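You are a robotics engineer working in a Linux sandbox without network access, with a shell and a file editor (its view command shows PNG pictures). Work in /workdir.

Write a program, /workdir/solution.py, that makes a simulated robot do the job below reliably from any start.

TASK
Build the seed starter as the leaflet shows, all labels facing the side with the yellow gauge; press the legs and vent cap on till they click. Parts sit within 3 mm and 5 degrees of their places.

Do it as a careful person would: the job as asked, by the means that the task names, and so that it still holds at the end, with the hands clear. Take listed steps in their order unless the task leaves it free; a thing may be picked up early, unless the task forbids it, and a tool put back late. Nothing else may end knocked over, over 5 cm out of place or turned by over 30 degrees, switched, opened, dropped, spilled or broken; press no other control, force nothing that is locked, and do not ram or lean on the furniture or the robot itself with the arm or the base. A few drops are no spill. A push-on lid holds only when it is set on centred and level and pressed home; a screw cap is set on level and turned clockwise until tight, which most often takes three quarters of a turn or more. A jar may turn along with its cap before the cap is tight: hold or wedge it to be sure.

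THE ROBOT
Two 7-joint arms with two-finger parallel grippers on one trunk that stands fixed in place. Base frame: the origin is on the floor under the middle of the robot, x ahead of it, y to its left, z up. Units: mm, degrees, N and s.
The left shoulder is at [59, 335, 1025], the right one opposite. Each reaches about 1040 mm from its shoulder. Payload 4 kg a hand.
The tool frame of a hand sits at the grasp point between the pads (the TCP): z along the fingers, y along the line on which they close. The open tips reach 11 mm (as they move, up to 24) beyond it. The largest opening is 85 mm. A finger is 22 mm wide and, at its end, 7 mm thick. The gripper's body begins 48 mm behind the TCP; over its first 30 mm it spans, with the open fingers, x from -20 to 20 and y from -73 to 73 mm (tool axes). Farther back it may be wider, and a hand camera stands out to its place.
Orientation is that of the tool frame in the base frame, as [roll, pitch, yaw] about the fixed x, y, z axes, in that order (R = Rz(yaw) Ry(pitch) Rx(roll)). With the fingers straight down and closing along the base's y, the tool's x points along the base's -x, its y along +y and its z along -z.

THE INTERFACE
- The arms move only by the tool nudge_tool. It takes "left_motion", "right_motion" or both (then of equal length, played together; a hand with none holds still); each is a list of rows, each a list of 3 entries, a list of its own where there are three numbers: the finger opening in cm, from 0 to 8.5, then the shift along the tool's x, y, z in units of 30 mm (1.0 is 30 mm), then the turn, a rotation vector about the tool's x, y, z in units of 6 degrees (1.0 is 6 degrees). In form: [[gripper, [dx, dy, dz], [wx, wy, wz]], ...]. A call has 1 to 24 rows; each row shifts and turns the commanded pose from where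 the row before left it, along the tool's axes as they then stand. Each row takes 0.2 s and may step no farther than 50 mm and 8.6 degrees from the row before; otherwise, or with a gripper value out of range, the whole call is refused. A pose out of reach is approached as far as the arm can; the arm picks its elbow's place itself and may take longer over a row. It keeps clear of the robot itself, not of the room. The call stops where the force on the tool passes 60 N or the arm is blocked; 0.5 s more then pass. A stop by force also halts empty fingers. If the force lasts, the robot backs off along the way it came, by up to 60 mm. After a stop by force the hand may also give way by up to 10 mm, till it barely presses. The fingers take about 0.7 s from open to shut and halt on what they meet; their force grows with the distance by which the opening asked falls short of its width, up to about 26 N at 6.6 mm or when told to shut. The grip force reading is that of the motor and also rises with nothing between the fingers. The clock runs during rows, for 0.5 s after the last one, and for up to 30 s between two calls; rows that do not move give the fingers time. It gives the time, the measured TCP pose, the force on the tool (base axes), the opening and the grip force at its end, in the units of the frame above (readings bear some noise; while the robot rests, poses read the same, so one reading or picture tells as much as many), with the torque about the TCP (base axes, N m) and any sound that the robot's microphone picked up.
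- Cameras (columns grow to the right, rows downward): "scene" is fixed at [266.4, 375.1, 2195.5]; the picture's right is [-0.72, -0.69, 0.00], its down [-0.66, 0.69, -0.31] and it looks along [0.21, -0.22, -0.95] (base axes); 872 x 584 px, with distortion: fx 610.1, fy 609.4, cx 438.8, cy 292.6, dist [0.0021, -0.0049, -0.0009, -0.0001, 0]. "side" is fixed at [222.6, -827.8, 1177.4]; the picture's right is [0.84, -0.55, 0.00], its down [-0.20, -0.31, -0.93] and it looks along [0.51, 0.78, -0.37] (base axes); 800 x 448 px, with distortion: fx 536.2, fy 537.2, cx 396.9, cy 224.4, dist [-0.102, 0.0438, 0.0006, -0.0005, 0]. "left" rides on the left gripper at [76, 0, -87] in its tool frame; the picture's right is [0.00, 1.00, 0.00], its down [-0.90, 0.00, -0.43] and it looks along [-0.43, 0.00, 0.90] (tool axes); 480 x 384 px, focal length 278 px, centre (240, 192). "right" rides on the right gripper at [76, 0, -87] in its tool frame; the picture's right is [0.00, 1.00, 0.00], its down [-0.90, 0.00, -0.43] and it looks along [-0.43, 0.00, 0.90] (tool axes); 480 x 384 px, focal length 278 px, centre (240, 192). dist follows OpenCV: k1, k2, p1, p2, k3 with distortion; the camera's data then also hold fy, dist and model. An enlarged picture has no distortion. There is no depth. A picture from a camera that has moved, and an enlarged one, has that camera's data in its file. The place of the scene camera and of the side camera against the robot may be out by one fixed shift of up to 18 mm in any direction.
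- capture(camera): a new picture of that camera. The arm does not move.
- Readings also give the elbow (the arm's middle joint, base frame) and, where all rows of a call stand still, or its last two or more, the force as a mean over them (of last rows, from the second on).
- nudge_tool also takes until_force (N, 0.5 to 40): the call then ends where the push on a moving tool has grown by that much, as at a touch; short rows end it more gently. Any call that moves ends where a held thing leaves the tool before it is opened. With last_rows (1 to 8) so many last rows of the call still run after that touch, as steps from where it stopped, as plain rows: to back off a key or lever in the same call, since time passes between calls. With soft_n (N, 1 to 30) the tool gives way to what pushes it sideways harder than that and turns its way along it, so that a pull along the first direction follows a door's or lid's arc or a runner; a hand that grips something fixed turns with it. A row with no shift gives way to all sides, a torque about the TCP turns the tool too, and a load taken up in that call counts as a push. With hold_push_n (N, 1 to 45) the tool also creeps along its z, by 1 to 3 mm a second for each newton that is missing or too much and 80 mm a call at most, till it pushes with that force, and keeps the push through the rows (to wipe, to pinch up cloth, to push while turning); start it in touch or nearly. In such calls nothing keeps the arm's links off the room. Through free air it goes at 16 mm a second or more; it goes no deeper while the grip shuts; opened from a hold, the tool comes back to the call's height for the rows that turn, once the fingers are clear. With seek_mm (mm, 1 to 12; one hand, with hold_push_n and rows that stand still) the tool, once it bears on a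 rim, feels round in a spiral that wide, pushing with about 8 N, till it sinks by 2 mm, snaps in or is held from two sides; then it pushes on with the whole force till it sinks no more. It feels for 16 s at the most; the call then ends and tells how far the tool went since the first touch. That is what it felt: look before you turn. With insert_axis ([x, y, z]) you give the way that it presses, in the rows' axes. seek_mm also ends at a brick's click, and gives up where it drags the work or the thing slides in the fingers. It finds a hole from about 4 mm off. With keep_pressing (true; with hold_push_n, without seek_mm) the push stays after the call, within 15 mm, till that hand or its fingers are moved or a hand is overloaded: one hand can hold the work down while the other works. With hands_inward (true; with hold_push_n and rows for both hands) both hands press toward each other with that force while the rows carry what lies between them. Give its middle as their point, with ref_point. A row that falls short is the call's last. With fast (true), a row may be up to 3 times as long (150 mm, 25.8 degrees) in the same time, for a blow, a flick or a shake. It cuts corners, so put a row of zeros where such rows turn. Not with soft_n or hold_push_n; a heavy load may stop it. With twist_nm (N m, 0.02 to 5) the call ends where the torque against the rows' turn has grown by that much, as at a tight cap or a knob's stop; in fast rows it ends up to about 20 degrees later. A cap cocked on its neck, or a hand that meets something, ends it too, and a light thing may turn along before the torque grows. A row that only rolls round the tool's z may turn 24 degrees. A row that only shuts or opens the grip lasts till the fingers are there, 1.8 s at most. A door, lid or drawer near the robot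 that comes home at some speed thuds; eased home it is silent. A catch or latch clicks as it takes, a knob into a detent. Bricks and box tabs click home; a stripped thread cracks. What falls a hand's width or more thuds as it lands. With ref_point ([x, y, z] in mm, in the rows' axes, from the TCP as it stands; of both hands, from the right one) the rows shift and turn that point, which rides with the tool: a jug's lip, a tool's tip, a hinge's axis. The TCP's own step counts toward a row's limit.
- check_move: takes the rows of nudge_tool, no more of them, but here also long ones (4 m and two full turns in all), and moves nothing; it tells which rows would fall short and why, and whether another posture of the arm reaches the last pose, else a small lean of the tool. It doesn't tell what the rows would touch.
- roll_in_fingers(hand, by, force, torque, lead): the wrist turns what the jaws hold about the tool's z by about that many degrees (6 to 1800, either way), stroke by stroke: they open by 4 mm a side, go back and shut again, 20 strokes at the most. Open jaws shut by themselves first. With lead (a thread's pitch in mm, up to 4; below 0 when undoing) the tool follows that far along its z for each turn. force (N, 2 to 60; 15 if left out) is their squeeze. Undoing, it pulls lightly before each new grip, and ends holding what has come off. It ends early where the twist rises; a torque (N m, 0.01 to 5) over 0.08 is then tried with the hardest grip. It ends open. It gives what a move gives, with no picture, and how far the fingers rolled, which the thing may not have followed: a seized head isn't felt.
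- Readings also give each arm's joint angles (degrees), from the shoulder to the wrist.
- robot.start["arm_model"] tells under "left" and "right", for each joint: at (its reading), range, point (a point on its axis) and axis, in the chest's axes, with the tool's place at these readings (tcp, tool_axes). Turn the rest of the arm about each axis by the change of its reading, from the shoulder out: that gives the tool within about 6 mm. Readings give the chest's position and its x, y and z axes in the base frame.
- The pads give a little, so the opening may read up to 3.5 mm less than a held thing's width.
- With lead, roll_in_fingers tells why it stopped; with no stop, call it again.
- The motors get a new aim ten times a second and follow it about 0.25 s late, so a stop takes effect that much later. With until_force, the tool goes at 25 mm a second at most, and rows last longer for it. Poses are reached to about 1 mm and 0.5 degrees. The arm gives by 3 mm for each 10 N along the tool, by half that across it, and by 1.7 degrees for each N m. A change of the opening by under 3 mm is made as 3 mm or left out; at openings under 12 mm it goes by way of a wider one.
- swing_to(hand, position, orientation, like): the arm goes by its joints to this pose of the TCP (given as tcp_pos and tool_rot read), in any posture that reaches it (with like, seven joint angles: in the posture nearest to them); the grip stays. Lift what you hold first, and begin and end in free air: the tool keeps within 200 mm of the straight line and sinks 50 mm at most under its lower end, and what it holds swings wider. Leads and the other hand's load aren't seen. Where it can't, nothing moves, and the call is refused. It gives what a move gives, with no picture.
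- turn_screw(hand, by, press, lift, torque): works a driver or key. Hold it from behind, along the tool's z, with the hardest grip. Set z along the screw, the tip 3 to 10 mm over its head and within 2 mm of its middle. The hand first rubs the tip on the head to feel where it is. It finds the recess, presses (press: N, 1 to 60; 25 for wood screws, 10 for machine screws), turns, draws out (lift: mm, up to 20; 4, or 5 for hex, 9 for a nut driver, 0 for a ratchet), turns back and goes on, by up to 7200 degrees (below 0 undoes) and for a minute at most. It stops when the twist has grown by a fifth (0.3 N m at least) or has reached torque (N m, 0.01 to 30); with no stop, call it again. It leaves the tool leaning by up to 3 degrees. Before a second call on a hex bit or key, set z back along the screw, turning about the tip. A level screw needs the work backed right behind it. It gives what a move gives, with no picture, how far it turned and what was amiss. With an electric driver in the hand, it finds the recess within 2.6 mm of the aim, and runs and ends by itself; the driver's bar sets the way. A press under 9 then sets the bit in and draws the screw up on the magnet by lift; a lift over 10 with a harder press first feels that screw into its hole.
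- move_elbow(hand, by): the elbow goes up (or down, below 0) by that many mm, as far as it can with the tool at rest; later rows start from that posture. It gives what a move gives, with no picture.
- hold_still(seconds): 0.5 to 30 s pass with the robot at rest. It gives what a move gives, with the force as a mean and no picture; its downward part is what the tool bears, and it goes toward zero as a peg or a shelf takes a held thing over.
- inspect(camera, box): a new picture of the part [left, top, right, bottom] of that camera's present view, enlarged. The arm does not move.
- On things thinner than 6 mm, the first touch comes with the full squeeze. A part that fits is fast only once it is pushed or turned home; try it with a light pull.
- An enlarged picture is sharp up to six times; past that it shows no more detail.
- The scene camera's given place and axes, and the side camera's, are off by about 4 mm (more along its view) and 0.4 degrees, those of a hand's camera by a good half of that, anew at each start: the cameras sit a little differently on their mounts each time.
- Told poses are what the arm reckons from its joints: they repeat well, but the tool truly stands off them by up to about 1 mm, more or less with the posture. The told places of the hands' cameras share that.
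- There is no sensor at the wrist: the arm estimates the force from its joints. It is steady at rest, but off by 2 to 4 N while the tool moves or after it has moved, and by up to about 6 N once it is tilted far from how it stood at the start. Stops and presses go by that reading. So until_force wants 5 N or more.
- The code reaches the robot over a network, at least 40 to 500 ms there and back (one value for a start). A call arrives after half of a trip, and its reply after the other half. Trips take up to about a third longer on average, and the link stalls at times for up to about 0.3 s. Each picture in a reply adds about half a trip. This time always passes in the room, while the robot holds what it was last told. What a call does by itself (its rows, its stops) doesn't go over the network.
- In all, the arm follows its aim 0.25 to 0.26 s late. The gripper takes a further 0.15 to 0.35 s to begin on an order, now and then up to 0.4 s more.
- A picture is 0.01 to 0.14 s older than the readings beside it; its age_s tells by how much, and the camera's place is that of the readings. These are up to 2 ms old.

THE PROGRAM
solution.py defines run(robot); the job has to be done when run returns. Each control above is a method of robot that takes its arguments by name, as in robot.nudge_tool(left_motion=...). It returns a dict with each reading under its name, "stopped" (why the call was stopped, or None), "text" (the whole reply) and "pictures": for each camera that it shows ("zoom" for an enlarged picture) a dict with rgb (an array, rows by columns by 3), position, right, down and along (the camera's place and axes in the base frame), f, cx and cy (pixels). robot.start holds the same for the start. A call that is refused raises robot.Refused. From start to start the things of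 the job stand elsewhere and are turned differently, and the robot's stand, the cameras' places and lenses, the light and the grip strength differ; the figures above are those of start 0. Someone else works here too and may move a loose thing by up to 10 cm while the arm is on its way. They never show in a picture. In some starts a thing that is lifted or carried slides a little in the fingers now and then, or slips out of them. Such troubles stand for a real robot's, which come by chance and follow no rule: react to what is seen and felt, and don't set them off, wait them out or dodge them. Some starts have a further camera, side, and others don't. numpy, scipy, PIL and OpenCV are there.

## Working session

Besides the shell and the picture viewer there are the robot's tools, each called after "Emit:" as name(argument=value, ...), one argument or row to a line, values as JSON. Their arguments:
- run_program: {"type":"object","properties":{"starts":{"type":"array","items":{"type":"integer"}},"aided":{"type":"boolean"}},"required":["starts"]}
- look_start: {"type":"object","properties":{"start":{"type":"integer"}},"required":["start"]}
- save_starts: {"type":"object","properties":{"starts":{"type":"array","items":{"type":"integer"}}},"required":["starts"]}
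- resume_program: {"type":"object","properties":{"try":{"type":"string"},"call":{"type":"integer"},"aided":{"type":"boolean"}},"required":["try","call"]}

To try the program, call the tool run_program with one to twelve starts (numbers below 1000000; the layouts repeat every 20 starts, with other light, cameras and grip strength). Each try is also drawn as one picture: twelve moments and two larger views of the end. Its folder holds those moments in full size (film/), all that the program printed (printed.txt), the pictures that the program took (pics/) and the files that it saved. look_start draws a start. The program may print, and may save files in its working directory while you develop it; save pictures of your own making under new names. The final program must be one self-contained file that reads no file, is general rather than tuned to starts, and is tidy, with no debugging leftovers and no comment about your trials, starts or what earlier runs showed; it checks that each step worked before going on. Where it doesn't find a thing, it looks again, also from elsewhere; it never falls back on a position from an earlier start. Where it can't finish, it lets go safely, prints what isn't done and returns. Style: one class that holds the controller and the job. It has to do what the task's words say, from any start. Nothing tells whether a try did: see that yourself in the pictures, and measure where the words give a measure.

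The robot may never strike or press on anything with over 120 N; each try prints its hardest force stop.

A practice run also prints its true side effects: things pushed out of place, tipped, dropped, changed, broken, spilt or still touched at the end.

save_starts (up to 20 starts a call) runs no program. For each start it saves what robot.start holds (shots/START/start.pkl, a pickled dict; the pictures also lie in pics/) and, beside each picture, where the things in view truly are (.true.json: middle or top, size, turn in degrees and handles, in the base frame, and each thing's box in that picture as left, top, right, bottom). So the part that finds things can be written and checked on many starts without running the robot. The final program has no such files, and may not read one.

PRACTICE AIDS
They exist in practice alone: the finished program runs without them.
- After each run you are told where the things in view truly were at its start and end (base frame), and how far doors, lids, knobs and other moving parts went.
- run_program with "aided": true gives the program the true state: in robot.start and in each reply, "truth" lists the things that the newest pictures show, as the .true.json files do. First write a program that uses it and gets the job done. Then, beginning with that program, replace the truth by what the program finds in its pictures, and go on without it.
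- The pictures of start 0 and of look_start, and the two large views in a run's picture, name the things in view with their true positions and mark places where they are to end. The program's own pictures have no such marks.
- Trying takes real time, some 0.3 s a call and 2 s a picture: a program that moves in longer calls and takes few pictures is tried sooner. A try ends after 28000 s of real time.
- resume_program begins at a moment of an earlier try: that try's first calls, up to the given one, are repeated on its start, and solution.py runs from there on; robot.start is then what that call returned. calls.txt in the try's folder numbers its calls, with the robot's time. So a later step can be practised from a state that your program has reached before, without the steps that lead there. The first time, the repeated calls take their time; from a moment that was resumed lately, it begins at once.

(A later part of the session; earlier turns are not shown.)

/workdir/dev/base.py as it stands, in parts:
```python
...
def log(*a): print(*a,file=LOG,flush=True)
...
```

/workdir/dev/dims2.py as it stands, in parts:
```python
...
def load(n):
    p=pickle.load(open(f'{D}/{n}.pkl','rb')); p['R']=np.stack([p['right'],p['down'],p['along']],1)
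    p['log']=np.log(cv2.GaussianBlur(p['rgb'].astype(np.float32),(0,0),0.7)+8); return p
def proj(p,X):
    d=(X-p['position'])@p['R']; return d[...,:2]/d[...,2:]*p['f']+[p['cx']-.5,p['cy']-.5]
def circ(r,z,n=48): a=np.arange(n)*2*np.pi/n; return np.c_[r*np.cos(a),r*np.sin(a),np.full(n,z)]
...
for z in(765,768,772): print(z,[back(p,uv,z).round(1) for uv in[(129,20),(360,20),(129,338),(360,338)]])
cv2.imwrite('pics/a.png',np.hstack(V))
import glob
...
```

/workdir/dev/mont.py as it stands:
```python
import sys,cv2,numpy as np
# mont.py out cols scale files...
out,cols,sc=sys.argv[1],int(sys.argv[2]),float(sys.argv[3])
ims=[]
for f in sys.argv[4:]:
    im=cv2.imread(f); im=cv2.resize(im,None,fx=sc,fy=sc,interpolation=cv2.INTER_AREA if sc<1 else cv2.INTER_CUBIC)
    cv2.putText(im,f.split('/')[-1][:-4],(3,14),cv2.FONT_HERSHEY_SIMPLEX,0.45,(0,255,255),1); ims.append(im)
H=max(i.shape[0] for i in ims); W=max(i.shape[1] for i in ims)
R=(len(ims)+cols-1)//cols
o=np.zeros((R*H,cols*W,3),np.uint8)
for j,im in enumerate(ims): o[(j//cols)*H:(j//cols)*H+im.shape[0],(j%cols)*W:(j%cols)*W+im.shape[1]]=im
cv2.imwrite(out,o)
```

```bash
cd /workdir; mkdir -p data; for i in $(seq 0 19); do ln -sfn $(pwd)/$(ls -d runs/00[78]_start$i) data/s$i; echo -n "$i:$(grep tray data/s$i/log.txt|tr -s ' '|cut -c6-) "; done
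python3 - <<'E'
import pickle,numpy as np,cv2,re
o=[];l=[]
for st in range(20):
    C=np.array([float(v) for v in re.findall(r'[-\d.]+',[x for x in open(f'data/s{st}/log.txt') if 'tray' in x][0])])
    p=pickle.load(open(f'data/s{st}/leaf.pkl','rb')); R=np.stack([p['right'],p['down'],p['along']],1)
    def ortho(p,X):
        R=np.stack([p['right'],p['down'],p['along']],1); d=(X-p['position'])@R; uv=(d[...,:2]/d[...,2:]*p['f']+[p['cx'],p['cy']]).astype('f4')
        return cv2.remap(p['rgb'][:,:,::-1],uv[...,0],uv[...,1],cv2.INTER_LINEAR)
    y,x=np.meshgrid(np.arange(180,-204,-1.),np.arange(400,150,-1.)); l.append(ortho(p,np.dstack([x+C[0],y+C[1],740+(x-200)*1.1])))
    p=pickle.load(open(f'data/s{st}/sceneR.pkl','rb'))
    y,x=np.meshgrid(np.arange(170,-560,-1.9),np.arange(290,-240,-1.9))[:2]; im=ortho(p,np.dstack([x+C[0],y+C[1],np.full(x.shape,750.)]))[:,:384].copy()
    cv2.putText(im,str(st),(3,16),0,.6,(0,255,255),2); o.append(im)
cv2.imwrite('pics/a.png',np.vstack([np.hstack(o[i:i+5]) for i in range(0,20,5)]))
cv2.imwrite('pics/b.png',np.vstack([np.hstack(l[i:i+5]) for i in range(0,20,5)]))
E
```

```text
0:[735.67438948 21.70194114 740. ] 1:[626.08623745 -23.87123449 740. ] 2:[495.19019139 106.14832536 740. ] 3:[672.81683462 69.3562537 740. ] 4:[599.43848206 111.37740883 740. ] 5:[566.24320988 -30.41234568 740. ] 6:[626.58223289 58.55102041 740. ] 7:[638.27631579 56.67703349 740. ] 8:[572.82007631 45.79864984 740. ] 9:[514.47290054 31.13877308 740. ] 10:[585.60860345 28.98879128 740. ] 11:[609.86173142 87.78709085 740. ] 12:[732.57853173 121.39572975 740. ] 13:[721.80082499 81.53565115 740. ] 14:[674.30355542 -72.25097102 740. ] 15:[736.13254786 67.90927835 740. ] 16:[726.87276982 79.53553671 740. ] 17:[ 5.16585883e+02 -3.47773402e-01 7.40000000e+02] 18:[568.03718379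 67.95245352 740. ] 19:[732.44 72.08117647 740. ] 
```

View /workdir/pics/a.png

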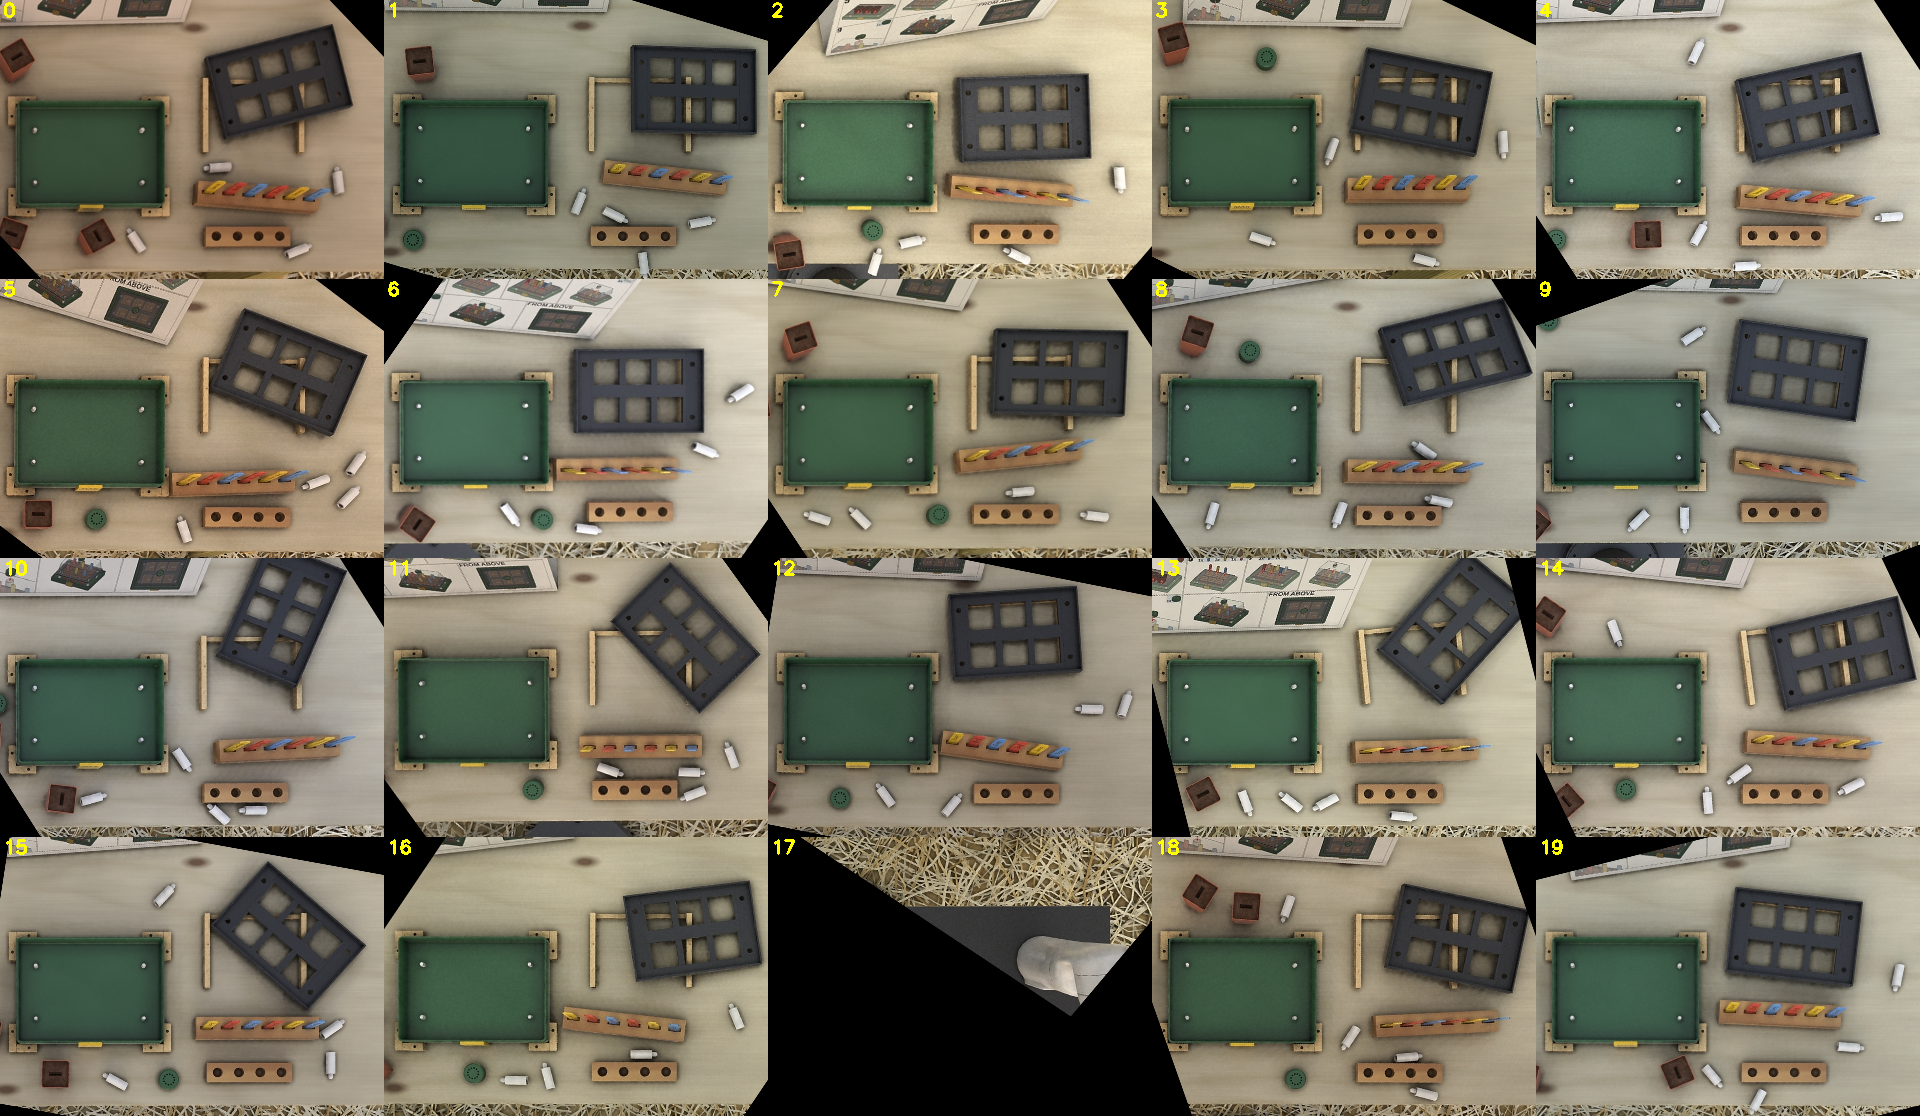

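View /workdir/pics/b.png

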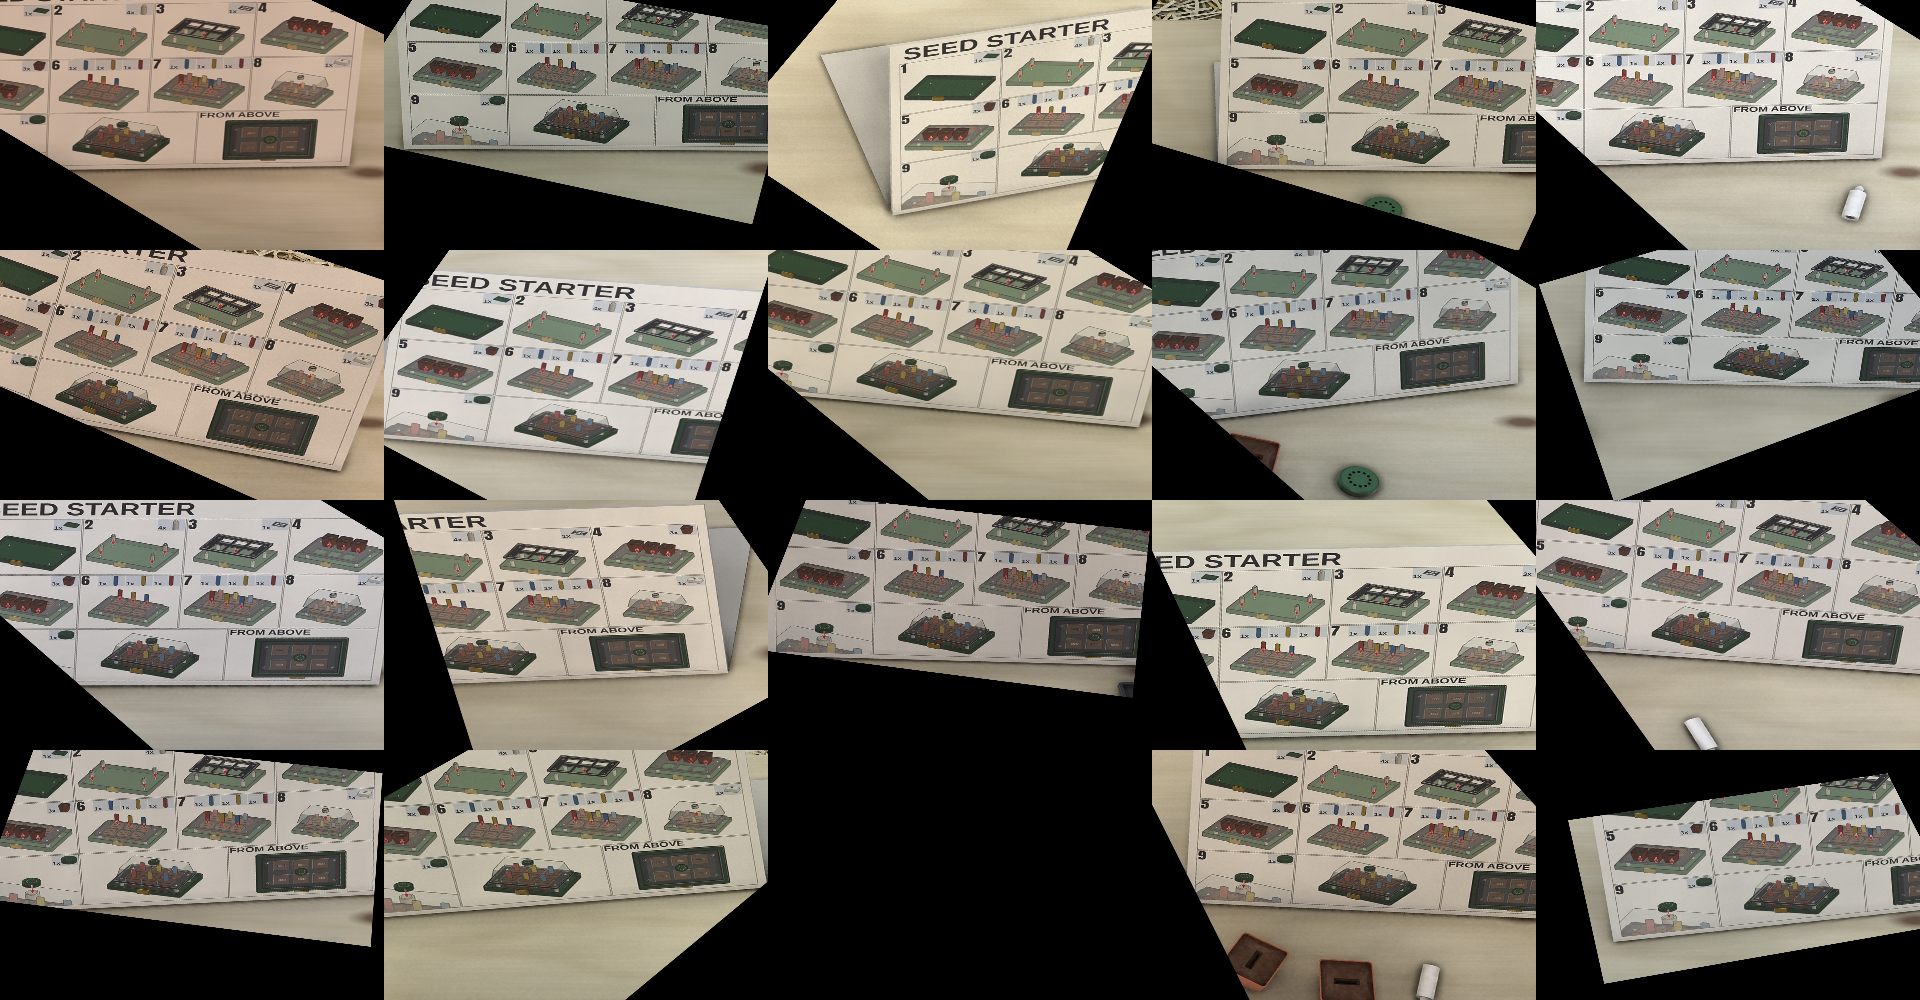

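```bash
cd /workdir && ls && cat dev/base.py && cat solution.py
```

```text
data
dev
pics
runs
shots
solution.py
start0
import numpy as np, cv2, pickle, math
from scipy.spatial.transform import Rotation as Rot

def Rz(d): return Rot.from_euler('z',d,degrees=True).as_matrix()
def Ry(d): return Rot.from_euler('y',d,degrees=True).as_matrix()
def Rx(d): return Rot.from_euler('x',d,degrees=True).as_matrix()
DOWN=np.diag([-1.,1.,-1.])
class B:
    def __init__(s,robot):
        s.r=robot; s.last=robot.start; s.grip={'left':8.5,'right':8.5}; s.n=0
    def pose(s,h):
        return np.array(s.last[h+'_tcp_pos'],float),Rot.from_euler('xyz',s.last[h+'_tool_rot'],degrees=True).as_matrix()
    def call(s,name,**k):
        r=getattr(s.r,name)(**k)
        if 'left_tcp_pos' in r: s.last=r
        return r
    def rows(s,h,p,R,step=45,ang=8,g=None,start=None):
        p0,R0=start or s.pose(h)
        p=np.array(p,float)
        rv=Rot.from_matrix(R0.T@R).as_rotvec()
        n=max(1,int(np.ceil(max(np.linalg.norm(p-p0)/step,np.degrees(np.linalg.norm(rv))/ang))))
        out=[];Rc=R0
        for i in range(n):
            d=Rc.T@(p-p0)/n
            out.append([s.grip[h] if g is None else g,list(d/30),list(np.degrees(rv)/n/6)])
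            Rc=Rc@Rot.from_rotvec(rv/n).as_matrix()
        return out
    def move(s,h,p,R,step=45,ang=8,**k):
        rows=s.rows(h,p,R,step,ang)
        while rows:
            r=s.call('nudge_tool',**{h+'_motion':rows[:24]},**k); rows=rows[24:]
            if r['stopped']: print('stopped',r['stopped']); break
        return r
    def setgrip(s,h,g,n=1):
        s.grip[h]=g
        return s.call('nudge_tool',**{h+'_motion':[[g,[0,0,0],[0,0,0]]]*n})
    def save(s,pic,name):
        cv2.imwrite(name+'.png',pic['rgb'][:,:,::-1])
        pickle.dump(pic,open(name+'.pkl','wb'))
    def cap(s,c,name=None):
        r=s.r.capture(camera=c); p=r['pictures'][c]
        if name: s.save(p,name)
        return p
    def zoom(s,c,box,name=None):
        r=s.r.inspect(camera=c,box=[int(b) for b in box]); p=r['pictures']['zoom']
        if name: s.save(p,name)
        return p
def proj(pic,P):
    d=np.asarray(P,float)-pic['position']
    z=d@pic['along']
    return np.stack([pic['cx']+pic['f']*(d@pic['right'])/z,pic['cy']+pic.get('fy',pic['f'])*(d@pic['down'])/z],-1)
R0=np.diag([1.,-1.,-1.])
def ori(phi,tilt=0): return Rz(phi)@Ry(-tilt)@R0
CAM=np.array([76,0,-87.]); ALONG=np.array([-0.43,0,0.903])
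def viewpose(P,dist,R): return np.array(P,float)-R@(CAM+ALONG*dist)
def rpy(R): return [float(v) for v in Rot.from_matrix(R).as_euler('xyz',degrees=True)]
LOG=open('log.txt','w')
def log(*a): print(*a,file=LOG,flush=True)
def goto(b,h,p,R):
    # yaw-unwrapped move
    p0,Ra=b.pose(h)
    f0=np.degrees(np.arctan2(Ra[1,0],Ra[0,0])); f1=np.degrees(np.arctan2(R[1,0],R[0,0]))
    if abs(f0-f1)>170: b.move(h,(p0+np.array(p))/2,ori((f0+f1)/2))
    r=b.move(h,p,R)
    log(h,np.round(p,1),r[h+'_tcp_pos'],r[h+'_joint angles'],[l for l in r['text'].split('\n') if 'reach' in l])
    return r
def zat(b,h,pic,P,rad,name):
    uv=proj(pic,P); d=(np.array(P)-pic['position'])@pic['along']; w=max(32,rad*pic['f']/d)
    p=b.zoom(h,[uv[0]-w*1.25,uv[1]-w,uv[0]+w*1.25,uv[1]+w]); p['tcp']=b.pose(h); b.save(p,name); return p
def home(b):
    for h,sg in(('left',1),('right',-1)):
        try:
            r=b.call('swing_to',hand=h,position=[330,sg*560,1050],orientation=rpy(ori(0)),like=[-45,25,0,100,0,55,0]); log(r['text'])
        except Exception as e: log('REF',h,e)
import numpy as np, cv2, pickle, math
from scipy.spatial.transform import Rotation as Rot

def Rz(d): return Rot.from_euler('z',d,degrees=True).as_matrix()
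def Ry(d): return Rot.from_euler('y',d,degrees=True).as_matrix()
def Rx(d): return Rot.from_euler('x',d,degrees=True).as_matrix()
DOWN=np.diag([-1.,1.,-1.])
class B:
    def __init__(s,robot):
        s.r=robot; s.last=robot.start; s.grip={'left':8.5,'right':8.5}; s.n=0
    def pose(s,h):
        return np.array(s.last[h+'_tcp_pos'],float),Rot.from_euler('xyz',s.last[h+'_tool_rot'],degrees=True).as_matrix()
    def call(s,name,**k):
        r=getattr(s.r,name)(**k)
        if 'left_tcp_pos' in r: s.last=r
        return r
    def rows(s,h,p,R,step=45,ang=8,g=None,start=None):
        p0,R0=start or s.pose(h)
        p=np.array(p,float)
        rv=Rot.from_matrix(R0.T@R).as_rotvec()
        n=max(1,int(np.ceil(max(np.linalg.norm(p-p0)/step,np.degrees(np.linalg.norm(rv))/ang))))
        out=[];Rc=R0
        for i in range(n):
            d=Rc.T@(p-p0)/n
            out.append([s.grip[h] if g is None else g,list(d/30),list(np.degrees(rv)/n/6)])
            Rc=Rc@Rot.from_rotvec(rv/n).as_matrix()
        return out
    def move(s,h,p,R,step=45,ang=8,**k):
        rows=s.rows(h,p,R,step,ang)
        while rows:
            r=s.call('nudge_tool',**{h+'_motion':rows[:24]},**k); rows=rows[24:]
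            if r['stopped']: print('stopped',r['stopped']); break
        return r
    def setgrip(s,h,g,n=1):
        s.grip[h]=g
        return s.call('nudge_tool',**{h+'_motion':[[g,[0,0,0],[0,0,0]]]*n})
    def save(s,pic,name):
        cv2.imwrite(name+'.png',pic['rgb'][:,:,::-1])
        pickle.dump(pic,open(name+'.pkl','wb'))
    def cap(s,c,name=None):
        r=s.r.capture(camera=c); p=r['pictures'][c]
        if name: s.save(p,name)
        return p
    def zoom(s,c,box,name=None):
        r=s.r.inspect(camera=c,box=[int(b) for b in box]); p=r['pictures']['zoom']
        if name: s.save(p,name)
        return p
def proj(pic,P):
    d=np.asarray(P,float)-pic['position']
    z=d@pic['along']
    return np.stack([pic['cx']+pic['f']*(d@pic['right'])/z,pic['cy']+pic.get('fy',pic['f'])*(d@pic['down'])/z],-1)
R0=np.diag([1.,-1.,-1.])
def ori(phi,tilt=0): return Rz(phi)@Ry(-tilt)@R0
CAM=np.array([76,0,-87.]); ALONG=np.array([-0.43,0,0.903])
def viewpose(P,dist,R): return np.array(P,float)-R@(CAM+ALONG*dist)
def rpy(R): return [float(v) for v in Rot.from_matrix(R).as_euler('xyz',degrees=True)]
LOG=open('log.txt','w')
def log(*a): print(*a,file=LOG,flush=True)
def goto(b,h,p,R):
    # yaw-unwrapped move
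    p0,Ra=b.pose(h)
    f0=np.degrees(np.arctan2(Ra[1,0],Ra[0,0])); f1=np.degrees(np.arctan2(R[1,0],R[0,0]))
    if abs(f0-f1)>170: b.move(h,(p0+np.array(p))/2,ori((f0+f1)/2))
    r=b.move(h,p,R)
    log(h,np.round(p,1),r[h+'_tcp_pos'],r[h+'_joint angles'],[l for l in r['text'].split('\n') if 'reach' in l])
    return r
def zat(b,h,pic,P,rad,name):
    uv=proj(pic,P); d=(np.array(P)-pic['position'])@pic['along']; w=max(32,rad*pic['f']/d)
    p=b.zoom(h,[uv[0]-w*1.25,uv[1]-w,uv[0]+w*1.25,uv[1]+w]); p['tcp']=b.pose(h); b.save(p,name); return p
def home(b):
    for h,sg in(('left',1),('right',-1)):
        try:
            r=b.call('swing_to',hand=h,position=[330,sg*560,1050],orientation=rpy(ori(0)),like=[-45,25,0,100,0,55,0]); log(r['text'])
        except Exception as e: log('REF',h,e)
def run(robot):
    b=B(robot)
    for h,sg in(('left',1),('right',-1)):
        try:
            r=b.call('swing_to',hand=h,position=[150,sg*660,1050],orientation=rpy(ori(sg*60)),like=[-75,10,0,100,0,70,0]); log(h,r['time_s'],r[h+'_joint angles'],r['stopped'])
        except Exception as e: print('REF',h,e)
    sc=b.cap('scene','scene')
    def zbox(P,name):
        uv=proj(sc,P); lo=uv.min(0); hi=uv.max(0)
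        b.zoom('scene',[max(0,lo[0]),max(0,lo[1]),min(872,hi[0]),min(584,hi[1])],name)
    y,x=np.meshgrid(np.arange(400,-400,-4.),np.arange(950,300,-4.)); uv=proj(sc,np.dstack([x,y,np.full(x.shape,755.)])).astype('f4')
    im=cv2.remap(sc['rgb'],uv[...,0],uv[...,1],cv2.INTER_LINEAR).astype(float)
    g=((im[...,1]>1.25*im[...,0])&(im[...,1]>1.1*im[...,2])).astype(np.uint8)
    n,lab,st,c=cv2.connectedComponentsWithStats(g); k=1+st[1:,4].argmax(); C=np.array([x[lab==k].mean(),y[lab==k].mean(),740]); log('tray',C)
    zbox([C+[a,c,0] for a in(-230,230) for c in(-520,100)],'sceneR')
    zbox([C+[a,c,0] for a in(-230,300) for c in(-50,650)],'sceneL')
    zbox([C+[a,c,z] for a,z in((250,30),(380,200)) for c in(-170,130)],'leaf')
    for h,sg in(('left',1),('right',-1)):
        R=ori(-sg*50,25); goto(b,h,viewpose(C+[-20,0,0],280,R),R); p=b.cap(h); p['tcp']=b.pose(h); b.save(p,'tray_'+h)
        R=ori(0,25); goto(b,h,viewpose(C+[0,sg*330,0],440,R),R); p=b.cap(h); p['tcp']=b.pose(h); b.save(p,'top_'+h)
        goto(b,h,[300,sg*560,1050],ori(sg*30))
```

```bash
cd /workdir && cat dev/dims.py && cat dev/mont.py && cat dev/ba.py && ls runs | head -50 && ls data/s0 shots/0 shots/0/pics
```

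```text
import pickle,numpy as np,cv2,sys
from scipy.spatial.transform import Rotation as Rot
from scipy.optimize import least_squares
np.set_printoptions(suppress=True,precision=2,linewidth=150)
D='runs/006_start6'
def load(n):
    p=pickle.load(open(f'{D}/{n}.pkl','rb')); p['R']=np.stack([p['right'],p['down'],p['along']],1)
    p['log']=np.log(cv2.GaussianBlur(p['rgb'].astype(np.float32),(0,0),0.7)+8); return p
def proj(p,X):
    d=(X-p['position'])@p['R']; return d[...,:2]/d[...,2:]*p['f']+[p['cx']-.5,p['cy']-.5]
def circ(r,z,n=48): a=np.arange(n)*2*np.pi/n; return np.c_[r*np.cos(a),r*np.sin(a),np.full(n,z)]
def rect(a,b,z,r=0.01,c=(0,0)):
    o=[]
    for k,(sx,sy) in enumerate([(1,1),(-1,1),(-1,-1),(1,-1)]):
        for t in np.linspace(0,np.pi/2,4)+k*np.pi/2: o.append([c[0]+sx*(a-r)+r*np.cos(t),c[1]+sy*(b-r)+r*np.sin(t),z])
    return np.array(o)
def inside(poly,uv): return np.array([cv2.pointPolygonTest(poly,(float(u),float(v)),False)>=0 for u,v in uv])
def run(name,pics,model,x0,shape,ranges=(14,8,4,3,2,2),camz=0.0):
    keys=list(shape); ns=len(keys); n=len(pics)
    x=np.r_[[shape[k] for k in keys],x0,np.zeros(2*n)].astype(float); xi=x.copy()
    def groups(x):
        s=dict(zip(keys,x[:ns])); q=x[ns:ns+6]; R=Rot.from_euler('xyz',q[3:],degrees=True).as_matrix()
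        return [(V@R.T+q[:3],w,ins,outs) for V,w,ins,outs in model(s)]
    for rg in ranges:
        obs=[]; G=groups(x); vis=[]
        for j,p in enumerate(pics):
            sh=x[ns+6+2*j:ns+8+2*j]; U=[proj(p,g[0])+sh for g in G]; H=[cv2.convexHull(u.astype(np.float32)) for u in U]
            im=p['rgb'][:,:,::-1].copy()
            for gi,(V,w,ins,outs) in enumerate(G):
                if w is None: continue
                u=U[gi]; idx=cv2.convexHull(u.astype(np.float32),returnPoints=False)[:,0]; nx=np.roll(idx,-1)
                L=np.linalg.norm(u[nx]-u[idx],axis=1); cs=np.r_[0,np.cumsum(L)]; t=np.arange(2,cs[-1],4); k=np.searchsorted(cs,t)-1; fr=(t-cs[k])/L[k]
                a,b=idx[k],nx[k]; uv=u[a]+(u[b]-u[a])*fr[:,None]; tg=(u[b]-u[a])/L[k,None]; nr=np.c_[tg[:,1],-tg[:,0]]
                if np.mean(((uv-u.mean(0))*nr).sum(1))<0: nr=-nr
                ok=(uv>5).all(1)&(uv<[475,379]).all(1)
                for i in ins: ok&=inside(H[i],uv)
                for i in outs: ok&=~inside(H[i],uv)
                if not ok.any(): continue
                a,b,fr,uv,nr,tg=[v[ok] for v in(a,b,fr,uv,nr,tg)]
                ch=p['log']@np.array(w,np.float32); s=np.arange(-rg-1,rg+1.1,.5)
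                pr=np.mean([cv2.remap(ch,*(uv[:,None]+nr[:,None]*s[None,:,None]+tg[:,None]*o).astype(np.float32).transpose(2,0,1),cv2.INTER_LINEAR) for o in(-1.5,0,1.5)],0)
                pr=np.exp(pr-pr.mean(1,keepdims=True))
                g=pr[:,:-2]-pr[:,2:]; m=g[:,1:-1].argmax(1)+1; r=np.arange(len(m)); d=(g[r,m-1]-g[r,m+1])/(2*(g[r,m-1]-2*g[r,m]+g[r,m+1])-1e-9)
                e=uv+nr*(s[m+1]+np.clip(d,-1,1)*.5)[:,None]; obs.append((j,gi,a,b,fr,e,nr))
                for q in uv: cv2.circle(im,(int(q[0]*16),int(q[1]*16)),8,(0,255,255),-1,cv2.LINE_AA,4)
            vis.append(im)
        def res(x):
            G=groups(x); o=[]
            for j,gi,a,b,fr,e,nr in obs:
                u=proj(pics[j],G[gi][0])+x[ns+6+2*j:ns+8+2*j]; o.append(((u[a]+(u[b]-u[a])*fr[:,None]-e)*nr).sum(1))
            return np.r_[np.concatenate(o),(x[:ns]-xi[:ns])*.3,(x[ns+2]-xi[ns+2])*3,(x[ns+3:ns+5]-xi[ns+3:ns+5])*30,x[ns+6:]*.05]
        r=least_squares(res,x,loss='soft_l1',f_scale=max(.3,rg/8),max_nfev=12); x=r.x
    print(name,dict(zip(keys,x[:ns].round(2).tolist())),x[ns:ns+6],'shift',x[ns+6:].round(0),'med',np.median(abs(r.fun)).round(2))
    return vis
WH=(-.35,-.35,1); LUM=(.33,.33,.33); DARK=(-.33,-.33,-.33); V=[]
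cat=np.vstack
V+=run('peg',[load(f'peg{i}') for i in range(3)],lambda s:[(cat([circ(s['r'],s['z0']),circ(s['r'],s['z1']),circ(s['rt'],12)]),(1,-1,0),[],[]),(circ(s['rt'],12),LUM,[],[])],[564,-32,740,0,0,0],dict(r=4,z0=3,z1=10,rt=2.9))[1:2]
def leg(s): return [(cat([circ(s['r'],0),circ(s['r'],s['L'])]),WH,[],[1]),(cat([circ(s['rp'],s['L']),circ(s['rp'],s['z1']),circ(s['rt'],s['z2'])]),WH,[],[0])]
th=np.radians(122-90); c=np.array([684,-442,748.])-25*np.array([np.cos(th+np.pi/2),np.sin(th+np.pi/2),0])
V+=run('leg',[load(f'leg{i}') for i in range(3)],leg,[*c,0,90,122],dict(r=8,L=40,rp=4.3,z1=46.5,rt=2.5,z2=50))[:2]
def deck(s):
    g=[(cat([rect(s['a'],s['b'],0),rect(s['a'],s['b'],s['h'])]),DARK,[],[]),(rect(s['a']-s['t'],s['b']-s['t'],s['h']),None,[],[])]
    for i in(-1,0,1):
        for j in(-1,1):
            n=len(g); c=(i*s['px'],j*s['py'])
            g+=[(rect(s['w'],s['w'],0,c=c),LUM,[n+1],[]),(rect(s['w'],s['w'],s['p'],c=c),LUM,[n],[])]
    for i in(-1,1):
        for j in(-1,1): g.append((circ(s['hr'],s['p'])+[i*102,j*50,0],DARK,[],[]))
    return g
V+=run('deck',[load(f'deck{i}') for i in range(4)],deck,[692,-242,753.5,0,0,-90],dict(a=120.5,b=79.5,h=13,t=2.5,px=60,py=36,w=23.5,p=6,hr=4.7),ranges=(5,4,3,2,2))[::3]
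def pot(s): return [(cat([rect(s['a'],s['a'],61,s['r']),rect(s['b'],s['b'],0,s['r'])]),(1,-1,0),[],[]),(rect(s['ai'],s['ai'],61,s['ri']),(-1,0,0),[],[]),(rect(s['sa'],s['sb'],s['sz'],1),DARK,[],[])]
V+=run('pot',[load(f'pot{i}') for i in range(4)],pot,[558,470,740,0,0,107],dict(a=25,b=19,r=3,ai=23.5,ri=2,sa=11.5,sb=3.5,sz=58))[1::2]
def dome(s): return [(cat([rect(s['a'],s['b'],0,3),rect(s['at'],s['bt'],s['h'],3)]),(-1,0,1),[],[])]
V+=run('dome',[load(f'dome{i}') for i in range(4)],dome,[762,440,740,0,0,-59],dict(a=116,b=75,at=105,bt=64,h=88))[::2]
def chim(s): return [(cat([circ(s['r'],s['z0']),circ(s['r'],s['z1']),circ(s['rt'],109)]),(1,-1,0),[],[]),(circ(s['ri'],109),DARK,[],[]),(circ(s['rt'],109),LUM,[],[])]
V+=run('chim',[load(f'chim{i}') for i in range(2)],chim,[762,440,740,0,0,0],dict(r=13,z0=88,z1=107,rt=12,ri=9.5))
def cap(s): return [(cat([circ(s['r'],0),circ(s['r'],s['z1']),circ(s['rt'],s['h'])]),(-1,1,0),[],[]),(circ(s['rt'],s['h']),LUM,[],[])]
V+=run('cap',[load(f'cap{i}') for i in range(2)],cap,[470,-77,740,0,0,0],dict(r=17,z1=14,rt=15.5,h=16),ranges=(40,30,14,8,4,3,2))[1:]
cv2.imwrite('pics/a.png',np.vstack([np.hstack(V[i:i+4]) for i in(0,4,8)]))
import sys,cv2,numpy as np
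# mont.py out cols scale files...
out,cols,sc=sys.argv[1],int(sys.argv[2]),float(sys.argv[3])
ims=[]
for f in sys.argv[4:]:
    im=cv2.imread(f); im=cv2.resize(im,None,fx=sc,fy=sc,interpolation=cv2.INTER_AREA if sc<1 else cv2.INTER_CUBIC)
    cv2.putText(im,f.split('/')[-1][:-4],(3,14),cv2.FONT_HERSHEY_SIMPLEX,0.45,(0,255,255),1); ims.append(im)
H=max(i.shape[0] for i in ims); W=max(i.shape[1] for i in ims)
R=(len(ims)+cols-1)//cols
o=np.zeros((R*H,cols*W,3),np.uint8)
for j,im in enumerate(ims): o[(j//cols)*H:(j//cols)*H+im.shape[0],(j%cols)*W:(j%cols)*W+im.shape[1]]=im
cv2.imwrite(out,o)
import sys,pickle,glob,numpy as np,cv2
from scipy.optimize import least_squares
from scipy.spatial.transform import Rotation as Rot
np.set_printoptions(suppress=True,precision=2,linewidth=150)
D='runs/006_start6'
P=[pickle.load(open(f'{D}/T{i}.pkl','rb')) for i in range(10)]
obs=[]
def ray(p,uv):
    d=p['along']+p['right']*(uv[0]-p['cx'])/p['f']+p['down']*(uv[1]-p['cy'])/p['f']; return d
for i,p in enumerate(P):
    im=p['rgb'].astype(float); g=((im[...,1]>im[...,0]*1.25)&(im[...,1]>im[...,2]*1.1)).astype(np.uint8)
    n,lab,st,c=cv2.connectedComponentsWithStats(1-g)
    for k in range(1,n):
        if 25<st[k,4]<500:
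            m=cv2.dilate((lab==k).astype(np.uint8),np.ones((5,5)))>0
            if im[lab==k].max()<150: continue
            r=im[...,0]; top=np.percentile(r[lab==k],95); w=np.clip((r-0.8*top)/(0.15*top),0,1)*m
            ys,xs=np.mgrid[:384,:480]; uv=np.array([(w*xs).sum(),(w*ys).sum()])/w.sum()
            d=ray(p,uv); X=p['position']+d*(752-p['position'][2])/d[2]
            if abs(abs(X[1]-70)-100)<8: obs.append((i,uv,(1 if X[0]>614 else -1,1 if X[1]>70 else -1)))
print(len(obs))
A=np.array([-0.43,0,0.9028]); RC=np.stack([[0,1,0],np.cross(A,[0,1,0]),A],1)
def res(x,mode):
    out=[]
    for i,uv,(a,b) in obs:
        p=P[i]; Rc=np.stack([p['right'],p['down'],p['along']],1); c=p['position']
        if mode: t,R=p['tcp']; c=t+R@[75.85,0,-87.2]
        if mode==2: Rc=R@RC
        c=c+Rc@x[6:9]; Rc=Rc@Rot.from_rotvec(np.radians(x[9:12])).as_matrix()
        X=x[:3]+Rot.from_euler('z',x[3],degrees=True).apply([a*x[4],b*x[5],0])
        d=Rc.T@(X-c); out+=list(p['f']*(1+x[12]/100)*d[:2]/d[2]+[p['cx']-.5,p['cy']-.5]-uv)
    return np.r_[out,x[6:9]/2.4*.2,x[9:12]/.25*.2,x[12]*fw]
for fw in (100,.01):
  for mode in(0,1,2):
    r=least_squares(res,[620,58,748,0,50,100,0,0,0,0,0,0,0],args=(mode,)); print(mode,r.x,np.sqrt(np.mean(r.fun[:-7]**2)))
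002_start0
003_start0
004_start0
004_start1
004_start2
004_start3
005_start6
006_start6
007_start0
007_start1
007_start2
007_start3
007_start4
007_start5
007_start6
007_start7
007_start8
007_start9
008_start10
008_start11
008_start12
008_start13
008_start14
008_start15
008_start16
008_start17
008_start18
008_start19
data/s0:
calls.txt
film
film.png
leaf.pkl
leaf.png
log.txt
pics
printed.txt
scene.pkl
scene.png
sceneL.pkl
sceneL.png
sceneR.pkl
sceneR.png
solution.py
top_left.pkl
top_left.png
top_right.pkl
top_right.png
tray_left.pkl
tray_left.png
tray_right.pkl
tray_right.png

shots/0:
pics
start.pkl

shots/0/pics:
000_left.json
000_left.png
000_left.true.json
000_right.json
000_right.png
000_right.true.json
000_scene.json
000_scene.png
000_scene.true.json
000_side.json
000_side.png
000_side.true.json
```

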